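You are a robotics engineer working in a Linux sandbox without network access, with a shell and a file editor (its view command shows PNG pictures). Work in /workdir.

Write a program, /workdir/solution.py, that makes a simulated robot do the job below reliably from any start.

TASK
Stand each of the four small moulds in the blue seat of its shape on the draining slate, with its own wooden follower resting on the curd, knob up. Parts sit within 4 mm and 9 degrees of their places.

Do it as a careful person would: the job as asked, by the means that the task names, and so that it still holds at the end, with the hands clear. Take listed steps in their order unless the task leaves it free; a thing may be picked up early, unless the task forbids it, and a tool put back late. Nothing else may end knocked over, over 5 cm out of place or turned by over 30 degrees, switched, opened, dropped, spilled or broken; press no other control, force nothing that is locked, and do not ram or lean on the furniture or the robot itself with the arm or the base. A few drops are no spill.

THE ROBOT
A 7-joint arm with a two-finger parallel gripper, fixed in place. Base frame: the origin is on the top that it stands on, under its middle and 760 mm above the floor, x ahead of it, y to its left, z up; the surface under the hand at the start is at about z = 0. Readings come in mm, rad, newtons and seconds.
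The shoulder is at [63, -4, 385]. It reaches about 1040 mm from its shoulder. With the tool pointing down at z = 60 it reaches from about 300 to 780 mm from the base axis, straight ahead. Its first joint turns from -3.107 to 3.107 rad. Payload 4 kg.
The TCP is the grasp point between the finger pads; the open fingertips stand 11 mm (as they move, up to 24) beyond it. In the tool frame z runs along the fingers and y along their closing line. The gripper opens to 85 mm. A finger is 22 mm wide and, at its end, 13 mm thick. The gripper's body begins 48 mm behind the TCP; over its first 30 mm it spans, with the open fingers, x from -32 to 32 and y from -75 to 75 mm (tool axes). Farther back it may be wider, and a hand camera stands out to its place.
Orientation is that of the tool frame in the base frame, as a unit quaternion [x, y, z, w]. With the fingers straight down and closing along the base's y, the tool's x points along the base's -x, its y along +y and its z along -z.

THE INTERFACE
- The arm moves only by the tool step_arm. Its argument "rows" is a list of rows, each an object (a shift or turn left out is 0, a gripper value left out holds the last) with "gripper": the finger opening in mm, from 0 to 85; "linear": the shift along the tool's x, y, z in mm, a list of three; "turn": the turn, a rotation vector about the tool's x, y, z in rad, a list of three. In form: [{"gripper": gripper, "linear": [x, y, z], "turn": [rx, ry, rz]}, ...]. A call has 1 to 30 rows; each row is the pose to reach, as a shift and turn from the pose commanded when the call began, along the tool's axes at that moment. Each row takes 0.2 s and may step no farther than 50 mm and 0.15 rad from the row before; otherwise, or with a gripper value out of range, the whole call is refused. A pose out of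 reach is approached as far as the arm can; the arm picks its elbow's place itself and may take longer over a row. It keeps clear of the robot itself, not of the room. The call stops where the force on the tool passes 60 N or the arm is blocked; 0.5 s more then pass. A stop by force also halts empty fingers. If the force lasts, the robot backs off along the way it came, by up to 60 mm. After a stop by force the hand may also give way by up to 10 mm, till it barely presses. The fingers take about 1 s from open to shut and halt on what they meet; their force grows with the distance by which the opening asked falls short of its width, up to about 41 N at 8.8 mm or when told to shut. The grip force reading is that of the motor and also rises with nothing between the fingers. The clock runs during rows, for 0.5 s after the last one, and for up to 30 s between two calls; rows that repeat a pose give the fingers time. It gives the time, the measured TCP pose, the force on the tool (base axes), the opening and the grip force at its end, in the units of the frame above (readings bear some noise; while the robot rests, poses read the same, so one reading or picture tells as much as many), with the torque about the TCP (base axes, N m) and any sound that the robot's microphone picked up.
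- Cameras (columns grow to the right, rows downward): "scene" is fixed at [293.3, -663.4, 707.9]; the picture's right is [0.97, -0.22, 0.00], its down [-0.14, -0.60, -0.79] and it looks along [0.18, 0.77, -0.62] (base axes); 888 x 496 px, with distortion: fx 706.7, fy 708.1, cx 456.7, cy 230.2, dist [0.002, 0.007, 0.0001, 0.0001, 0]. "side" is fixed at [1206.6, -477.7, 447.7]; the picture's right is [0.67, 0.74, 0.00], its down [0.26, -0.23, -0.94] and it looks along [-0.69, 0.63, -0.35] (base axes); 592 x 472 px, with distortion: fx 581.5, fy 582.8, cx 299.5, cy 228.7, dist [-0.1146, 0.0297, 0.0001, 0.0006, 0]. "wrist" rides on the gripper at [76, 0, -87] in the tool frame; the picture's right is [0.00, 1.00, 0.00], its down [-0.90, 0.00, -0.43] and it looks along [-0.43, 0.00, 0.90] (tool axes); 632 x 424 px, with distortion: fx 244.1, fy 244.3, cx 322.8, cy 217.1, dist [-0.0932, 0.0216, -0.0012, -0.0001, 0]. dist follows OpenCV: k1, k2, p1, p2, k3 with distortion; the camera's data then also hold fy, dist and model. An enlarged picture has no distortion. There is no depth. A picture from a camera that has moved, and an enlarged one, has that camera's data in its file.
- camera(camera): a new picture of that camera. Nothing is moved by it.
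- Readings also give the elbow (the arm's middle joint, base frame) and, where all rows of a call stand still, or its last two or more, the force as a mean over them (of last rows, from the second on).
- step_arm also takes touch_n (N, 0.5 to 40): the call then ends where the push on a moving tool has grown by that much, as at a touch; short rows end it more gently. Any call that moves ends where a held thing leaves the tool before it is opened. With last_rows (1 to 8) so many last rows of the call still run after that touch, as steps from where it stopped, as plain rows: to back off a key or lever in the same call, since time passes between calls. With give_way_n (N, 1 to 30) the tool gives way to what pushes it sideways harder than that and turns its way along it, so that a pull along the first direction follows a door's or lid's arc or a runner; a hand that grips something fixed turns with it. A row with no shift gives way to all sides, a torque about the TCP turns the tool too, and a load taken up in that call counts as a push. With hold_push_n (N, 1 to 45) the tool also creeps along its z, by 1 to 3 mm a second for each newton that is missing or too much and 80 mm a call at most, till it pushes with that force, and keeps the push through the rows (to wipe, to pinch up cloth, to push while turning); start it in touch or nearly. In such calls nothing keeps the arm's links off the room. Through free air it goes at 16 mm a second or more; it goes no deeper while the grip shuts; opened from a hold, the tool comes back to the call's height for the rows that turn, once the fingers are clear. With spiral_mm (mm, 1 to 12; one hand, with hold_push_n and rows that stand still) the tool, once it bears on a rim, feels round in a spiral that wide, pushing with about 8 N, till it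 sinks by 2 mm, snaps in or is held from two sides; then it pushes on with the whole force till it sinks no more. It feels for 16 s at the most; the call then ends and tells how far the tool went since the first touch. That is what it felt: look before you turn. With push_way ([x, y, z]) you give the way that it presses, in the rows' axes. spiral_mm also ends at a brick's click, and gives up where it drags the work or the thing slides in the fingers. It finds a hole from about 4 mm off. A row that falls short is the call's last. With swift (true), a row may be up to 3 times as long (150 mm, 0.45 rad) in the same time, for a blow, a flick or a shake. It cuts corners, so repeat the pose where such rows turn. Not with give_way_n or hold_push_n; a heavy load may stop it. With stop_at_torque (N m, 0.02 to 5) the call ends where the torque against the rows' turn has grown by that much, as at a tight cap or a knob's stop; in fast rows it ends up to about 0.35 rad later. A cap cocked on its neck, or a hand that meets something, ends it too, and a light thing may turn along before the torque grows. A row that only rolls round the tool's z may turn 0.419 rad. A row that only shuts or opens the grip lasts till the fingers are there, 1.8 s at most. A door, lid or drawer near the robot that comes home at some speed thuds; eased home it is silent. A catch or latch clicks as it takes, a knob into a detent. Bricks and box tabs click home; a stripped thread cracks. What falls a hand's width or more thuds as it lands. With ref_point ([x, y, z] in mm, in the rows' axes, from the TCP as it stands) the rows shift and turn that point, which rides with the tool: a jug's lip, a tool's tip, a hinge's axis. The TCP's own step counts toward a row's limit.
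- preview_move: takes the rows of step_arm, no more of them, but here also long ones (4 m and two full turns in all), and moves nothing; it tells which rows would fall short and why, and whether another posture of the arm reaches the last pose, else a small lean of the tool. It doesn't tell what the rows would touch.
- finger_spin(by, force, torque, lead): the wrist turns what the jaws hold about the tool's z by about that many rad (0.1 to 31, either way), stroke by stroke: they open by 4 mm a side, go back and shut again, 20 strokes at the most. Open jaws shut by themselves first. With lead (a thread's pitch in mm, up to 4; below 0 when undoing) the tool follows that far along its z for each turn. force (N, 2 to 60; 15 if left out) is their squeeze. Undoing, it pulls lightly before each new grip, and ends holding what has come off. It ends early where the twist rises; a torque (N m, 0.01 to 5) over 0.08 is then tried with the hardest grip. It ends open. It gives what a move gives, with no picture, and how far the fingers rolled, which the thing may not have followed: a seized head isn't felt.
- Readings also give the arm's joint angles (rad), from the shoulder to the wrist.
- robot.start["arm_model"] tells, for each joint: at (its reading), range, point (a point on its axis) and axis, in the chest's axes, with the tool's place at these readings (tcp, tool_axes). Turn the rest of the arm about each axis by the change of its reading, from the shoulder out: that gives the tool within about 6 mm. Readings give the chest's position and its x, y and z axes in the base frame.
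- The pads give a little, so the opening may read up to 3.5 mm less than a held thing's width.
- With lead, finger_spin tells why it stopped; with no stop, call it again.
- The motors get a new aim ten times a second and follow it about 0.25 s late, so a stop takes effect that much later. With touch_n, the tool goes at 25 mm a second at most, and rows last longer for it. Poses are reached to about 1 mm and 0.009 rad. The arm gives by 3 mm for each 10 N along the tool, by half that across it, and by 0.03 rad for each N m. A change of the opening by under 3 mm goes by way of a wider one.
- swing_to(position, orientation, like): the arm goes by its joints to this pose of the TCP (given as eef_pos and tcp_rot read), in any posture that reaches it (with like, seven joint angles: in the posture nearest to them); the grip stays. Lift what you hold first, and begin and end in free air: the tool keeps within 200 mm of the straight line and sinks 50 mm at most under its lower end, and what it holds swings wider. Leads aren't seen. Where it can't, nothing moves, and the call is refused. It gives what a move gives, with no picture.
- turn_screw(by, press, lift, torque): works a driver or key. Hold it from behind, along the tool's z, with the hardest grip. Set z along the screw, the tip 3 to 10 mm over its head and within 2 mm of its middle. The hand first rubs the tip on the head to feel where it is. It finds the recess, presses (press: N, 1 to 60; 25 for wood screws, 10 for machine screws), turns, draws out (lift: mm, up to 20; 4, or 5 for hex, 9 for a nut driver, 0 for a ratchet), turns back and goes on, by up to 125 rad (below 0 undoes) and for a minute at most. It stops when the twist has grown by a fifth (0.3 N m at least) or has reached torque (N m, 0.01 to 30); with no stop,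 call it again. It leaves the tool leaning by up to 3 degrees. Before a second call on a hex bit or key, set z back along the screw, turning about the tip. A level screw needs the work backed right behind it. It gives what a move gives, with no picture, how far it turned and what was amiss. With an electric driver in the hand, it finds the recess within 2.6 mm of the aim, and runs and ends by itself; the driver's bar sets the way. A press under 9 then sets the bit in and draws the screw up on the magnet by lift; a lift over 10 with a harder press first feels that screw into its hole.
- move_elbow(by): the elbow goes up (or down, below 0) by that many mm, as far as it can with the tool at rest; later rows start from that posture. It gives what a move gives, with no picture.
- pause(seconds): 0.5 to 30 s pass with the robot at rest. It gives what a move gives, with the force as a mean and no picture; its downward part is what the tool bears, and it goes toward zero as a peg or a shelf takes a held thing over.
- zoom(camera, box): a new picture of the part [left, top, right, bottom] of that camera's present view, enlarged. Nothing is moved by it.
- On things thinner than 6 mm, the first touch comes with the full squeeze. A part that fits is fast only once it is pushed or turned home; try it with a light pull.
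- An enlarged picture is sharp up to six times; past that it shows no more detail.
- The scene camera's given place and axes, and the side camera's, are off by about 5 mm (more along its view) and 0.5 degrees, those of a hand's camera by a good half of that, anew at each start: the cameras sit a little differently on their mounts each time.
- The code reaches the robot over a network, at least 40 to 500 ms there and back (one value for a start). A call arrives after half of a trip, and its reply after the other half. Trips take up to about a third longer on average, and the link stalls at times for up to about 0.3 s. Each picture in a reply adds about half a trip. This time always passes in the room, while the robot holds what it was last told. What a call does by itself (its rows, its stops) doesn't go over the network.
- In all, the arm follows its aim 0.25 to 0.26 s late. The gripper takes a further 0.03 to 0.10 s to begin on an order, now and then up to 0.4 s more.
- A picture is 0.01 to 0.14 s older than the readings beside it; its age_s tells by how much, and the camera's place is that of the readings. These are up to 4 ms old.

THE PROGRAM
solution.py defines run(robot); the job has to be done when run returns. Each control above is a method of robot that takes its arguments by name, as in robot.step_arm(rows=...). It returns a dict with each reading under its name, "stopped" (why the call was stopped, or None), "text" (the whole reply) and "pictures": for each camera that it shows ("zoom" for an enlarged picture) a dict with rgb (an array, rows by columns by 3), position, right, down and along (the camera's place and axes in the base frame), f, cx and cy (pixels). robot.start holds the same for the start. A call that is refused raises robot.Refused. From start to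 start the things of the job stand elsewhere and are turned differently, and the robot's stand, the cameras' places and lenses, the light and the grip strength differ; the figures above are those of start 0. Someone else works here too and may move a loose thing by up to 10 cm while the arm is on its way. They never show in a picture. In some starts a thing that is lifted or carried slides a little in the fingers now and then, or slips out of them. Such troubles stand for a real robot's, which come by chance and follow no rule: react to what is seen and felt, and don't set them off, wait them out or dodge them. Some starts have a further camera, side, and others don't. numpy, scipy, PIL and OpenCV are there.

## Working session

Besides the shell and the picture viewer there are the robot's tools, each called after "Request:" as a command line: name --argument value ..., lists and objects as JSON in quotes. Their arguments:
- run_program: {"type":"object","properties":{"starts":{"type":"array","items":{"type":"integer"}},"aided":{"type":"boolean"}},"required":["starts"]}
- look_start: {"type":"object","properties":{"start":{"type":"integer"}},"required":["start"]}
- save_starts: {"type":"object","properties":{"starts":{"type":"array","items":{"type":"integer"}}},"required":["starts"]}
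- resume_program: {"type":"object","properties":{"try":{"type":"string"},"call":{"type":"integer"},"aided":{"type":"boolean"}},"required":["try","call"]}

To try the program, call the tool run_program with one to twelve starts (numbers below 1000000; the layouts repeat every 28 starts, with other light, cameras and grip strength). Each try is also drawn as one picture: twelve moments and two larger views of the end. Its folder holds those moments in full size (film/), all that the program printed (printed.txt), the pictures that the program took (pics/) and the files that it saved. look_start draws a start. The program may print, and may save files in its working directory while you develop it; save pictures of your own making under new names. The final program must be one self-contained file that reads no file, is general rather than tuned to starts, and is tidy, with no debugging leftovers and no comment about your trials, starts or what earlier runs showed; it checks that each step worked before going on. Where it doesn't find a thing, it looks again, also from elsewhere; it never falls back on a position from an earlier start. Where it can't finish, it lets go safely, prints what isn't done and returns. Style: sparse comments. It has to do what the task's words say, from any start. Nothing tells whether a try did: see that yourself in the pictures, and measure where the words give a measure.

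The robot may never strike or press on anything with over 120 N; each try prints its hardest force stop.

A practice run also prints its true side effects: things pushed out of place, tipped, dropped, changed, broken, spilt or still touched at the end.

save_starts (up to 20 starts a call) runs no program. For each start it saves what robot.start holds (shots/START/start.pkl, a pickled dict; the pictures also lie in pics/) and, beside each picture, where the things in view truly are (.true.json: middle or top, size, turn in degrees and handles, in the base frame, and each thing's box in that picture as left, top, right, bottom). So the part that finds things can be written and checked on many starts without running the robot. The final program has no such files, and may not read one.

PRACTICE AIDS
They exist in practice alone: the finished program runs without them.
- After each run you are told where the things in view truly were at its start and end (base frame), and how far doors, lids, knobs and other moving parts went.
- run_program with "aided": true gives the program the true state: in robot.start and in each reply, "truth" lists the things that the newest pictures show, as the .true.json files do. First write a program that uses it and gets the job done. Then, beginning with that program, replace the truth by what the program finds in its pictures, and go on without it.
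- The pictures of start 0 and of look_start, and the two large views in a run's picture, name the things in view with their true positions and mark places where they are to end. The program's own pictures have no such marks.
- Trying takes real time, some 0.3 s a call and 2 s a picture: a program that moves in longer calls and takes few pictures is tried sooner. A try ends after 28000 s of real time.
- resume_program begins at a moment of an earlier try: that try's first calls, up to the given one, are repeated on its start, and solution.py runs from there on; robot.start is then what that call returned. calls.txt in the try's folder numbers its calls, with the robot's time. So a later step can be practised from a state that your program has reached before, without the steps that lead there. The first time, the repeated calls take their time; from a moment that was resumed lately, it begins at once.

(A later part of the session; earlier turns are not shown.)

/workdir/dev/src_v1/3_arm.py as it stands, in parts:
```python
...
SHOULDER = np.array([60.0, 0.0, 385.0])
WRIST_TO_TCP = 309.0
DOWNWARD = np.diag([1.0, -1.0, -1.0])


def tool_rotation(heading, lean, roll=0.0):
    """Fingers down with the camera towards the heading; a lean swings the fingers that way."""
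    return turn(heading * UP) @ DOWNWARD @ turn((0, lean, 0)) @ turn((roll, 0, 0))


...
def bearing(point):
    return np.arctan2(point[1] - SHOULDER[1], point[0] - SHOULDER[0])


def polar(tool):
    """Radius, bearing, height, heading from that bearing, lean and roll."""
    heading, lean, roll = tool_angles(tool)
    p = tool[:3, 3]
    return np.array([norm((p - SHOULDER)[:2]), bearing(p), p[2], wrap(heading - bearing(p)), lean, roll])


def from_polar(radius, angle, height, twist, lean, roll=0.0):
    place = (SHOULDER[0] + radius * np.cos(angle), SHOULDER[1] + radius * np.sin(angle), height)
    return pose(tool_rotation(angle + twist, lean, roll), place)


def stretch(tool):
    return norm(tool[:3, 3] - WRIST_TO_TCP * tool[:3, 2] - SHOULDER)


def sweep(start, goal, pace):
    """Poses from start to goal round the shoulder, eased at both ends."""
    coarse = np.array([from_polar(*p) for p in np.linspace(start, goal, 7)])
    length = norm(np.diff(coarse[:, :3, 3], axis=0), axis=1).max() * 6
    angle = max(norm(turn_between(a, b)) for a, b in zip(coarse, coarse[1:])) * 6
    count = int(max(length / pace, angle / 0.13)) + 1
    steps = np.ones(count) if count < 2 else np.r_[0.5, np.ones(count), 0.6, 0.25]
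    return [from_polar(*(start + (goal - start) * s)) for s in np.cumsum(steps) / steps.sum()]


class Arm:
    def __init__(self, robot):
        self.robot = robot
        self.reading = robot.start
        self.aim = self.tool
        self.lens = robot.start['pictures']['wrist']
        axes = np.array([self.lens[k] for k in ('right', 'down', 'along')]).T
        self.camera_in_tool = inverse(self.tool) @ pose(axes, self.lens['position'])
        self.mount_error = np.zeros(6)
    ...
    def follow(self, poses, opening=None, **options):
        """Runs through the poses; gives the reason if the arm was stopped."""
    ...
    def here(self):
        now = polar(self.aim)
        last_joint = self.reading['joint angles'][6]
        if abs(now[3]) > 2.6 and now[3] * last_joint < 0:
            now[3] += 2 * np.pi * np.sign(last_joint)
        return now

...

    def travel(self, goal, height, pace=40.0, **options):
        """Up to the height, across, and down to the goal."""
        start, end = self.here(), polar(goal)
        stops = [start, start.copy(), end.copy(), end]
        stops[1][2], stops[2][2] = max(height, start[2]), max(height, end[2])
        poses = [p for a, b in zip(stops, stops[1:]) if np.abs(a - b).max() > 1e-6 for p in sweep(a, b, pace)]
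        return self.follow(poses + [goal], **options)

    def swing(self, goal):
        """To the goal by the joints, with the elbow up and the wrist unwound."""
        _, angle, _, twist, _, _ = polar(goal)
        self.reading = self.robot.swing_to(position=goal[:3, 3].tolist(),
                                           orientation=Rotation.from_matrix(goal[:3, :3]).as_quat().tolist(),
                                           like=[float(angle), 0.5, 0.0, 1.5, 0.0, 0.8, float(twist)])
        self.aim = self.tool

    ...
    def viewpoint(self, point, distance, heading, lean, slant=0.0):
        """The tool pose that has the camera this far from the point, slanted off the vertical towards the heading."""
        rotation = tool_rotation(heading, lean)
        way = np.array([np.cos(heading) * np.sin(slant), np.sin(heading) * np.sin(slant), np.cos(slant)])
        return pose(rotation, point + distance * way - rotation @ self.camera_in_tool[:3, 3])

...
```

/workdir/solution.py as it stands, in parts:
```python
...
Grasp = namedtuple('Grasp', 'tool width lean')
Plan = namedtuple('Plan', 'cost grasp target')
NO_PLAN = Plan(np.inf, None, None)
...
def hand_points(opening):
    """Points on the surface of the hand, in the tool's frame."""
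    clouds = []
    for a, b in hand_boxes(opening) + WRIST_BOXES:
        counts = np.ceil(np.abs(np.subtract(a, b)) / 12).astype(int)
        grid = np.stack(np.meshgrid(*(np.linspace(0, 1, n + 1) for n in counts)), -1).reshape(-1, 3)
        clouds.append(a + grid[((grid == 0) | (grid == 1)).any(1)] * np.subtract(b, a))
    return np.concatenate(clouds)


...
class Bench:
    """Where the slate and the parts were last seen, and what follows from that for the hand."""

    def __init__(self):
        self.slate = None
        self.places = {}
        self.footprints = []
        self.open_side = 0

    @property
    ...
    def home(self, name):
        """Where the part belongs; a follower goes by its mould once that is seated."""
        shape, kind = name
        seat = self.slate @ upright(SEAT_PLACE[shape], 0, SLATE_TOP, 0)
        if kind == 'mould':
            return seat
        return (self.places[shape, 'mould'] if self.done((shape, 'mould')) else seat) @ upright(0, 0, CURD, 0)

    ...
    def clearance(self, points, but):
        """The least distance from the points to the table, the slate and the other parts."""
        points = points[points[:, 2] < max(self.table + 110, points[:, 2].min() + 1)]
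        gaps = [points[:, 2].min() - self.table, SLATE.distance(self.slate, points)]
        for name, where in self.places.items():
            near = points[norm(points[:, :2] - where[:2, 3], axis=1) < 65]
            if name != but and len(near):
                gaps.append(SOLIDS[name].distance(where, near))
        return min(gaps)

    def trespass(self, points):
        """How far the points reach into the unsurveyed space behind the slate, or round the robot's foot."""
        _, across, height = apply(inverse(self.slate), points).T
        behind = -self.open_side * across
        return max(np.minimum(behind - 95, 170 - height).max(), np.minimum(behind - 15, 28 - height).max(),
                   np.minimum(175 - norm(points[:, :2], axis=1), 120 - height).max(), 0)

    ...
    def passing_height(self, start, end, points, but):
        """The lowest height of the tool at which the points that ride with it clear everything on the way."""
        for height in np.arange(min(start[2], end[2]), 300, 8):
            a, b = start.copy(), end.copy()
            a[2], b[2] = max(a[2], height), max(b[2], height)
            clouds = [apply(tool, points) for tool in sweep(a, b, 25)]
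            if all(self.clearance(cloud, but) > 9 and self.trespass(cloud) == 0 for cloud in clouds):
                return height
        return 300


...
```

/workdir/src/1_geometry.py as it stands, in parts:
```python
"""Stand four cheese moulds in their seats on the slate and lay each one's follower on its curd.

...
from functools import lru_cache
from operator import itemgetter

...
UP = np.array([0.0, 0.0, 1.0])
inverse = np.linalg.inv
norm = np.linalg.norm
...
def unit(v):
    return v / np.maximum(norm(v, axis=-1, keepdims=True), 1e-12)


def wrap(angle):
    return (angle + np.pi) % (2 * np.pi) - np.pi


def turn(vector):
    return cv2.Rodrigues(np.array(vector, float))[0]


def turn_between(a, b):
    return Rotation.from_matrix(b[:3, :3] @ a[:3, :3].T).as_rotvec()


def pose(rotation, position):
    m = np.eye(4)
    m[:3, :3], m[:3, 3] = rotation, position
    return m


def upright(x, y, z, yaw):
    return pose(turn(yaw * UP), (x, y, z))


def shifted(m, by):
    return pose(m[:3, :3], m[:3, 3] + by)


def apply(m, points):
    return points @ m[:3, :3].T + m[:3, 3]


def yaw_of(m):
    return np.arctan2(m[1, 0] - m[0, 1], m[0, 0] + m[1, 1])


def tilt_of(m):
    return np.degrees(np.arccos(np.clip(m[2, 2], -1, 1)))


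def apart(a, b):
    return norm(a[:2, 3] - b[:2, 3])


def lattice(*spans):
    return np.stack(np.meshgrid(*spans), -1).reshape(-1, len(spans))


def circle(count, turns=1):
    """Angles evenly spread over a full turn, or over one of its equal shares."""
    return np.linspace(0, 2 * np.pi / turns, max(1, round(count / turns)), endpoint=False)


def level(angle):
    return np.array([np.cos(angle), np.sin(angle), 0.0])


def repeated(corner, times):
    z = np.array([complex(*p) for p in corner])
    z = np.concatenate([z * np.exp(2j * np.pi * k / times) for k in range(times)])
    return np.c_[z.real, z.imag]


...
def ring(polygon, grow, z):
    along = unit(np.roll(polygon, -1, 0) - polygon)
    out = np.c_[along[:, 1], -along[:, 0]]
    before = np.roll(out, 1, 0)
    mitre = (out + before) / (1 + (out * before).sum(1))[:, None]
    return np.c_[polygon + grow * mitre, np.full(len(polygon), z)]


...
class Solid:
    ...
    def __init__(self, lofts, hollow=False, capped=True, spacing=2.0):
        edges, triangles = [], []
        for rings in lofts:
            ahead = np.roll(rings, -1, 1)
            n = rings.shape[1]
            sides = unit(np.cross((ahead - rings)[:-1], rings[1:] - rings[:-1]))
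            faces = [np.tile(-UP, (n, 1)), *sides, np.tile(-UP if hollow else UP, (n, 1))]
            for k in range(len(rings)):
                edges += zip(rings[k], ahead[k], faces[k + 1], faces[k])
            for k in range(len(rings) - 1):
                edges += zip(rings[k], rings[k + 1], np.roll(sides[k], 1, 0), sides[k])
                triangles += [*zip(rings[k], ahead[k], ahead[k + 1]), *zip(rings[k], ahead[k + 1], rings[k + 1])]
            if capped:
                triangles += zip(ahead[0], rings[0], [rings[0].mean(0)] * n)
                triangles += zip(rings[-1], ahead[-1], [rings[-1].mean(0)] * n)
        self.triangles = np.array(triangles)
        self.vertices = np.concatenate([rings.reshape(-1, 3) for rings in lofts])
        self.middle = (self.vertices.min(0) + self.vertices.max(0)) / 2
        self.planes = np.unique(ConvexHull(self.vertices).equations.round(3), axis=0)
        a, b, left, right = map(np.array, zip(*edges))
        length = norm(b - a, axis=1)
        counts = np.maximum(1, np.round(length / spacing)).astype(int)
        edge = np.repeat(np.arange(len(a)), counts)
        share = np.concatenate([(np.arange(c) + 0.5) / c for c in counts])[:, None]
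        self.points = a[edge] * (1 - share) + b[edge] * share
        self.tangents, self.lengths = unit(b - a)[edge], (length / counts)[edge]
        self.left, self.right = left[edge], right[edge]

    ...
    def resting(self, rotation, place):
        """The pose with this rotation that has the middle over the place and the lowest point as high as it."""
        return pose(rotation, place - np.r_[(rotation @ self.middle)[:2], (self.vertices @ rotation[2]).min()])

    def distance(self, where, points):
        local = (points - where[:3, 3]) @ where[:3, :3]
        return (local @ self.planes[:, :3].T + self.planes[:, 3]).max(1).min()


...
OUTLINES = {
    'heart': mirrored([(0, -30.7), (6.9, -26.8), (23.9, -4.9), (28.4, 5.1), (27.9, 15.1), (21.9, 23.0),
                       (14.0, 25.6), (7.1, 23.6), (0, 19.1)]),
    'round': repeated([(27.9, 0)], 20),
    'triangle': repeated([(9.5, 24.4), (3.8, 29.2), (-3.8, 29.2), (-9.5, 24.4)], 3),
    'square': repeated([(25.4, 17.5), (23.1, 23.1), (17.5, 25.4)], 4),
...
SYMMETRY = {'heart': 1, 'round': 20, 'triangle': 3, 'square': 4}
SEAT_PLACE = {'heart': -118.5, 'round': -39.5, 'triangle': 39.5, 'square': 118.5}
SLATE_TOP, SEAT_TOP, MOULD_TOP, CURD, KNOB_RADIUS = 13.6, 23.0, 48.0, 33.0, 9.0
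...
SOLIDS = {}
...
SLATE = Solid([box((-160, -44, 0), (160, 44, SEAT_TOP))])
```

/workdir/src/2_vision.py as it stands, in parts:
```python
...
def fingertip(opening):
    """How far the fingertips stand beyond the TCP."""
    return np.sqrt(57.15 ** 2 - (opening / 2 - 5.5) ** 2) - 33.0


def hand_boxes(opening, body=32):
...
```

```bash
cd /workdir; python3 - <<'EOF'
p='src/3_arm.py'; s=open(p).read()
a=s.index("def sweep("); b=s.index("class Arm:")
s=s[:a]+'''def bulge(bend, share):
    return 3 * share * (1 - share) * ((1 - share) * bend[0] + share * bend[1])


def sweep(start, goal, pace, bend=STRAIGHT):
    """Poses from start to goal round the shoulder, eased at both ends. The bend draws either half aside."""
    def at(share):
        return shifted(from_polar(*(start + (goal - start) * share)), bulge(bend, share))

    fine = np.array([at(share) for share in np.linspace(0, 1, 31)])
    efforts = [max(norm((b - a)[:3, 3]) / pace, norm(turn_between(a, b)) / 0.125, 1e-9) for a, b in zip(fine, fine[1:])]
    progress = np.r_[0, np.cumsum(efforts)]
    steps = [1] if progress[-1] < 1 else np.r_[0.5, np.ones(int(progress[-1])), 0.6, 0.25]
    shares = np.interp(np.cumsum(steps) / np.sum(steps), progress / progress[-1], np.linspace(0, 1, 31))
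    return [at(share) for share in shares]


'''+s[b:]
s=s.replace('''DOWNWARD = np.diag([1.0, -1.0, -1.0])
''','''DOWNWARD = np.diag([1.0, -1.0, -1.0])
STRAIGHT = np.zeros((2, 3))
''')
a=s.index("    def travel("); b=s.index("    def swing(")
s=s[:a]+'''    def rise(self, by):
        """Straight up; the first try may end at once if a thing has just left the fingers."""
        goal = shifted(self.aim, max(by, 0) * UP)
        return self.line(goal, 30) and self.line(goal, 30)

    def travel(self, goal, height, pace=40.0, bend=STRAIGHT, **options):
        """Up to the height, across, and down to the goal."""
        start, end = self.here(), polar(goal)
        up, over = at_least(start, height), at_least(end, height)
        poses = sweep(start, up, pace) + sweep(up, over, pace, bend) + sweep(over, end, pace)
        return self.follow(poses, **options)

'''+s[b:]
s=s.replace('''def stretch(tool):''','''def at_least(coordinates, height):
    return np.r_[coordinates[:2], max(coordinates[2], height), coordinates[3:]]


def stretch(tool):''')
s=s.replace('''        way = np.array([np.cos(heading) * np.sin(slant), np.sin(heading) * np.sin(slant), np.cos(slant)])
''','''        way = np.sin(slant) * level(heading) + np.cos(slant) * UP
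''')
open(p,'w').write(s)
EOF
cat > src/4_plan.py <<'EOF'
# Planning

JAW_LINES = {'heart': (0, 37.7, 90, -37.7), 'round': range(0, 180, 18), 'triangle': (90, 210, 330), 'square': (0, 90)}
KNOB_OUTLINE = repeated([(KNOB_RADIUS, 0)], 24)
LEANS = np.radians([0, 12, 23, 34, -12, -22])
RIGHTING_LEANS = np.radians(np.arange(-33, 56, 11))
GRIP_HEIGHTS = {'mould': (32.0, 18.0), 'follower': (30.0, 19.5)}
FALLS_UPRIGHT = {'mould': 25, 'follower': 40}
ON_ITS_SIDE = {'mould': 90, 'follower': 116}
FALLEN = 25
GAPE = 14.0
WRIST_BOXES = [((32, -18, -125), (100, 18, -76)), ((-60, -20, -124), (-32, 20, -80)),
               ((-40, -70, -132), (40, 70, -80)), ((-40, -50, -200), (82, 50, -132))]

Grasp = namedtuple('Grasp', 'tool width doubt')
Plan = namedtuple('Plan', 'cost grasp target')
NO_PLAN = Plan(np.inf, None, None)


def jaws(outline, line):
    """The middle and the width of the outline between pads that close along the line."""
    extent = outline @ level(line)[:2]
    ends = [outline[np.abs(extent - end) < 0.6].mean(0) for end in (extent.min(), extent.max())]
    return np.mean(ends, 0), np.ptp(extent)


@lru_cache(None)
def grasps(name):
    """Ways to hold the upright part so that the fingers stay above the rim that it goes into."""
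    shape, kind = name
    pads, lowest = GRIP_HEIGHTS[kind]
    found = []
    for line in np.radians(JAW_LINES[shape] if kind == 'mould' else range(0, 180, 15)):
        centre, width = jaws(OUTLINES[shape] if kind == 'mould' else KNOB_OUTLINE, line)
        for heading in (line - np.pi / 2, line + np.pi / 2):
            for lean in LEANS:
                rotation = tool_rotation(heading, lean)
                depth = (pads - lowest - 11 * abs(np.sin(lean))) / np.cos(lean)
                place = np.r_[centre, pads] + rotation[:, 2] * (depth - fingertip(width))
                found.append(Grasp(pose(rotation, place), width, 0))
    return found


def fallen_grasps(name, where, table):
    """Ways to hold the part as it lies, with the pads closing about along the axis that it has tipped over."""
    shape, kind = name
    sections = [(OUTLINES[shape], 27.0, 180)]
    if kind == 'follower':
        sections = [(KNOB_OUTLINE, 25.0, 95), (ring(OUTLINES[shape], -4.1, 0)[:, :2], 4.5, 180)]
    lines = [*np.radians(JAW_LINES[shape]), np.arctan2(where[2, 0], -where[2, 1])]
    found = []
    for (outline, pads, steepest), line in product(sections, lines):
        centre, width = jaws(outline, line)
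        doubt = 0 if outline is KNOB_OUTLINE else 2 * (line == lines[-1]) + (kind == 'follower')
        middle, closing = apply(where, np.r_[centre, pads]), where[:3, :3] @ level(line)
        for side, lean in product((-1, 1), RIGHTING_LEANS) if abs(closing[2]) < 0.4 else ():
            down = unit(closing * closing[2] - UP)
            rotation = np.c_[np.cross(side * closing, down), side * closing, down] @ turn((0, lean, 0))
            room = middle[2] - table - 3 - np.abs(rotation[2, :2]) @ (11.5, width / 2 + 20)
            depth = min(10, room / -rotation[2, 2])
            tool = inverse(where) @ pose(rotation, middle + rotation[:, 2] * (depth - fingertip(width)))
            if depth > -2 and 180 - tilt_of(tool) < steepest:
                found.append(Grasp(tool, width, doubt + max(5 - depth, 0) / 2))
    return found


@lru_cache(None)
def hand_points(opening):
    """Points on the surface of the hand, in the tool's frame."""
    clouds = []
    for a, b in hand_boxes(opening) + WRIST_BOXES:
        grid = lattice(*(np.linspace(0, 1, int(size // 12) + 2) for size in np.abs(np.subtract(a, b))))
        clouds.append(a + grid[((grid == 0) | (grid == 1)).any(1)] * np.subtract(b, a))
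    return np.concatenate(clouds)


def backed(tool, distance):
    return shifted(tool, -distance * tool[:3, 2])


def strain(tool):
    """How awkward the pose is for the arm and for the camera's view; infinite where it is out of reach."""
    reach, twist = stretch(tool), abs(wrap(np.arctan2(-tool[0, 1], tool[1, 1]) + np.pi - bearing(tool[:3, 3])))
    if not 265 < reach < 712 or twist > 2.65:
        return np.inf
    lean = (np.arccos(max(-tool[2, 2], 0) - 1e-9) / 0.64) ** 2 + 3 * max(-tool[2, 0], 0)
    return lean + (twist / 1.7) ** 2 + max(reach - 660, 0) / 20 + max(340 - reach, 0) / 50


class Bench:
    """Where the slate and the parts were last seen, and what follows from that for the hand."""

    def __init__(self):
        self.slate = None
        self.places = {}
        self.last_seen = {}
        self.footprints = []
        self.open_side = 0
        self.shunned = []

    @property
    def table(self):
        return self.slate[2, 3]

    def home(self, name):
        """Where the part belongs; a follower goes by its mould once that is seated."""
        shape, kind = name
        seat = self.slate @ upright(SEAT_PLACE[shape], 0, SLATE_TOP, 0)
        if kind == 'mould':
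            return seat
        return (self.places[shape, 'mould'] if self.done((shape, 'mould')) else seat) @ upright(0, 0, CURD, 0)

    def due(self, name):
        return name[1] == 'mould' or self.done((name[0], 'mould'))

    def done(self, name):
        if name not in self.places or not self.due(name):
            return False
        miss, turns = inverse(self.home(name)) @ self.places[name], SYMMETRY[name[0]]
        twist = np.degrees(wrap(turns * yaw_of(miss)) / turns) if name[0] != 'round' else 0
        return norm(miss[:2, 3]) < 3 and abs(miss[2, 3]) < 3.5 and abs(twist) < 7 and tilt_of(miss) < 5

    def on_table(self, name):
        return abs(self.places[name][2, 3] - self.table) < 3 and tilt_of(self.places[name]) < 3

    def middle(self, name):
        return apply(self.last_seen[name], SOLIDS[name].middle)

    def note(self, name, where):
        self.places[name] = self.last_seen[name] = where
        if self.on_table(name):
            self.footprints.append(where[:2, 3])

    def move_slate(self, slate):
        for name in [name for name in self.places if self.done(name)]:
            self.note(name, slate @ inverse(self.slate) @ self.places[name])
        self.slate = slate

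    def screens(self, but=None):
        return [apply(where, SOLIDS[name].triangles) for name, where in self.places.items() if name != but]

    def clearance(self, points, but):
        """The least distance from the points to the table, the slate and the other parts."""
        points = points[points[:, 2] < max(self.table + 130, points[:, 2].min() + 1)]
        gaps = [points[:, 2].min() - self.table, SLATE.distance(self.slate, points)]
        for name, where in self.places.items():
            near = points[norm(points[:, :2] - where[:2, 3], axis=1) < 75]
            if name != but and len(near):
                gaps.append(SOLIDS[name].distance(where, near))
        return min(gaps)

    def trespass(self, points):
        """How far the points reach into the unsurveyed space behind the slate, or round the robot's foot."""
        _, across, height = apply(inverse(self.slate), points).T
        behind = -self.open_side * across
        return max(np.minimum(behind - 95, 170 - height).max(), np.minimum(behind - 15, 28 - height).max(),
                   np.minimum(175 - norm(points[:, :2], axis=1), 120 - height).max(), 0)

    def beyond_table(self, points):
        """How far the points lie outside the area in which things have been seen to stand on the table."""
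        planes = ConvexHull(np.concatenate([apply(self.slate, SLATE.vertices[:4])[:, :2], self.footprints])).equations
        return (points[..., :2] @ planes[:, :2].T + planes[:, 2]).max(-1)

    def room(self, points, but):
        """The distance over the table from each point to the middle of the nearest other part."""
        others = [norm(points[..., :2] - self.middle(name)[:2], axis=-1) for name in self.places if name != but]
        return np.min(others + [np.full(points.shape[:-1], 500.0)], axis=0)

    def crowding(self, name, grasp, where):
        points = apply(where @ grasp.tool, hand_points(round(grasp.width + GAPE)))
        gap = self.clearance(points, name)
        return np.inf if gap < 1.5 else max(8 - gap, 0) / 2.5 + self.trespass(points) / 6

    def plan(self, name, source, moves):
        """The easiest of the moves (own cost, grasp, target) that take the part from the source."""
        options, at_source = [], {}
        for cost, grasp, target in moves:
            tool = source @ grasp.tool
            failures = sum(apart(tool, other) < 20 and norm(turn_between(tool, other)) < 0.3 for other in self.shunned)
            cost += 4 * failures + grasp.doubt + strain(tool) + strain(target @ grasp.tool)
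            options.append(Plan(cost, grasp, target))
        best = NO_PLAN
        for cost, grasp, target in sorted(options, key=first):
            if cost >= best.cost:
                break
            if id(grasp) not in at_source:
                at_source[id(grasp)] = self.crowding(name, grasp, source)
            cost += at_source[id(grasp)]
            if cost < best.cost:
                best = min(best, Plan(cost + self.crowding(name, grasp, target), grasp, target), key=first)
        return best

    def homeward(self, name, source):
        homes = [self.home(name) @ upright(0, 0, 0, yaw) for yaw in symmetries(name)]
        ways = [grasp for grasp in grasps(name) if strain(source @ grasp.tool) < np.inf]
        return self.plan(name, source, product([0], ways, homes))

    def free_spots(self, name, count=3):
        """Roomy places on the table in easy reach."""
        span = np.arange(-900, 900, 15.0)
        grid = lattice(span, span, [self.table])
        room, aside = self.room(grid, name), self.open_side * apply(inverse(self.slate), grid)[:, 1]
        cost = np.abs(norm(grid, axis=1) - 560) / 100 + np.maximum(105 - room, 0) / 12
        cost += norm(grid - self.middle(name), axis=1) / 400
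        usable = (room > 68) & (aside > 90) & (self.beyond_table(grid) < -5)
        spots = []
        for point in grid[usable][np.argsort(cost[usable])]:
            if all(norm(point - other) > 60 for other in spots):
                spots.append(point)
        return spots[:count]

    def detour(self, name, best):
        """A better move than the given one: to a free spot, turned so that another grasp takes it home from there."""
        source = self.places[name]
        for point, yaw in product(self.free_spots(name), circle(12)):
            stop = upright(*point, yaw)
            leg = self.plan(name, source, product([3], grasps(name), [stop]))
            if leg.cost < best.cost:
                onward = self.homeward(name, stop).cost if self.due(name) else 0
                best = min(best, leg._replace(cost=leg.cost + onward), key=first)
        return best

    def righting(self, name):
        """To a free spot, so nearly upright that it falls on its foot; else on its side, with its top to the arm."""
        source, kind, spots = self.places[name], name[1], self.free_spots(name)
        moves = []
        for grasp, lean in product(fallen_grasps(name, source, self.table), RIGHTING_LEANS):
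            attitude = tool_rotation(0, lean) @ grasp.tool[:3, :3].T
            tilt = tilt_of(attitude)
            stands = tilt < FALLS_UPRIGHT[kind]
            if (stands or abs(tilt - ON_ITS_SIDE[kind]) < 12) and strain(source @ grasp.tool) < np.inf:
                for point, yaw in product(spots, circle(12)):
                    stop = SOLIDS[name].resting(turn(yaw * UP) @ attitude, point)
                    moves.append((tilt / FALLS_UPRIGHT[kind] if stands else 20 + 6 * stop[:3, 2] @ unit(point), grasp, stop))
        return self.plan(name, source, moves)

    def next_move(self, name):
        source = self.places[name]
        if tilt_of(source) > FALLEN:
            return self.righting(name)
        best = NO_PLAN
        others = [other for other in self.places if other != name and not self.done(other)]
        if self.due(name) and all(norm((self.middle(other) - self.home(name)[:3, 3])[:2]) > 52 for other in others):
            best = self.homeward(name, source)
        elif self.on_table(name):
            return NO_PLAN
        best = self.detour(name, best) if best.cost > 7 else best
        return best if best.grasp or self.on_table(name) else self.righting(name)

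    def route(self, name, start, end):
        """How to bend the way of a carried part so that it passes over clear table, and how much of it does not."""
        shares = np.linspace(0, 1, 25)[:, None]
        direct = np.array([from_polar(*p)[:3, 3] for p in start + (end - start) * shares])
        pulls = lattice(*[np.arange(-240, 241, 60.0)] * 2, [0.0])
        ways = direct + bulge((pulls[:, None, None], pulls[None, :, None]), shares)
        along, across, _ = np.moveaxis(apply(inverse(self.slate), ways), -1, 0)
        off_slate = np.maximum(np.abs(along) - 160, self.open_side * across - 44)
        radius = norm((ways - SHOULDER)[..., :2], axis=-1)
        overreach = np.maximum(radius - max(start[0], end[0], 600), min(start[0], end[0], 400) - radius)
        hazard = (np.clip((62 - self.room(ways, name)) / 15, 0, 1.5) + np.clip((25 - off_slate) / 20, 0, 1)
                  + np.maximum(self.beyond_table(ways) + 10, 0) / 20 + np.maximum(overreach, 0) / 5)
        cost = (norm(np.diff(ways, axis=2), axis=-1) * (0.15 + (hazard[..., 1:] + hazard[..., :-1]) / 2)).sum(-1)
        return pulls[list(np.unravel_index(cost.argmin(), cost.shape))], cost.min()

    def passing_height(self, start, end, bend, points, but):
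        """The lowest height of the tool at which the points that ride with it clear everything on the way."""
        allowed = max(self.trespass(apply(from_polar(*p), points)) for p in (start, end))
        for height in np.arange(min(start[2], end[2]), 300, 6):
            clouds = [apply(tool, points) for tool in sweep(at_least(start, height), at_least(end, height), 25, bend)]
            if all(self.clearance(cloud, but) > 9 and self.trespass(cloud) <= allowed for cloud in clouds):
                return height
        return 300
EOF
python3 - <<'EOF'
p='/workdir/src/1_geometry.py'; s=open(p).read()
s=s.replace("from operator import","from itertools import product\nfrom operator import")
s=s.rstrip('\n')+'''


def symmetries(name):
    return circle(SYMMETRY[name[0]])
'''
open(p,'w').write(s)
EOF
```

```text
(no output)
```

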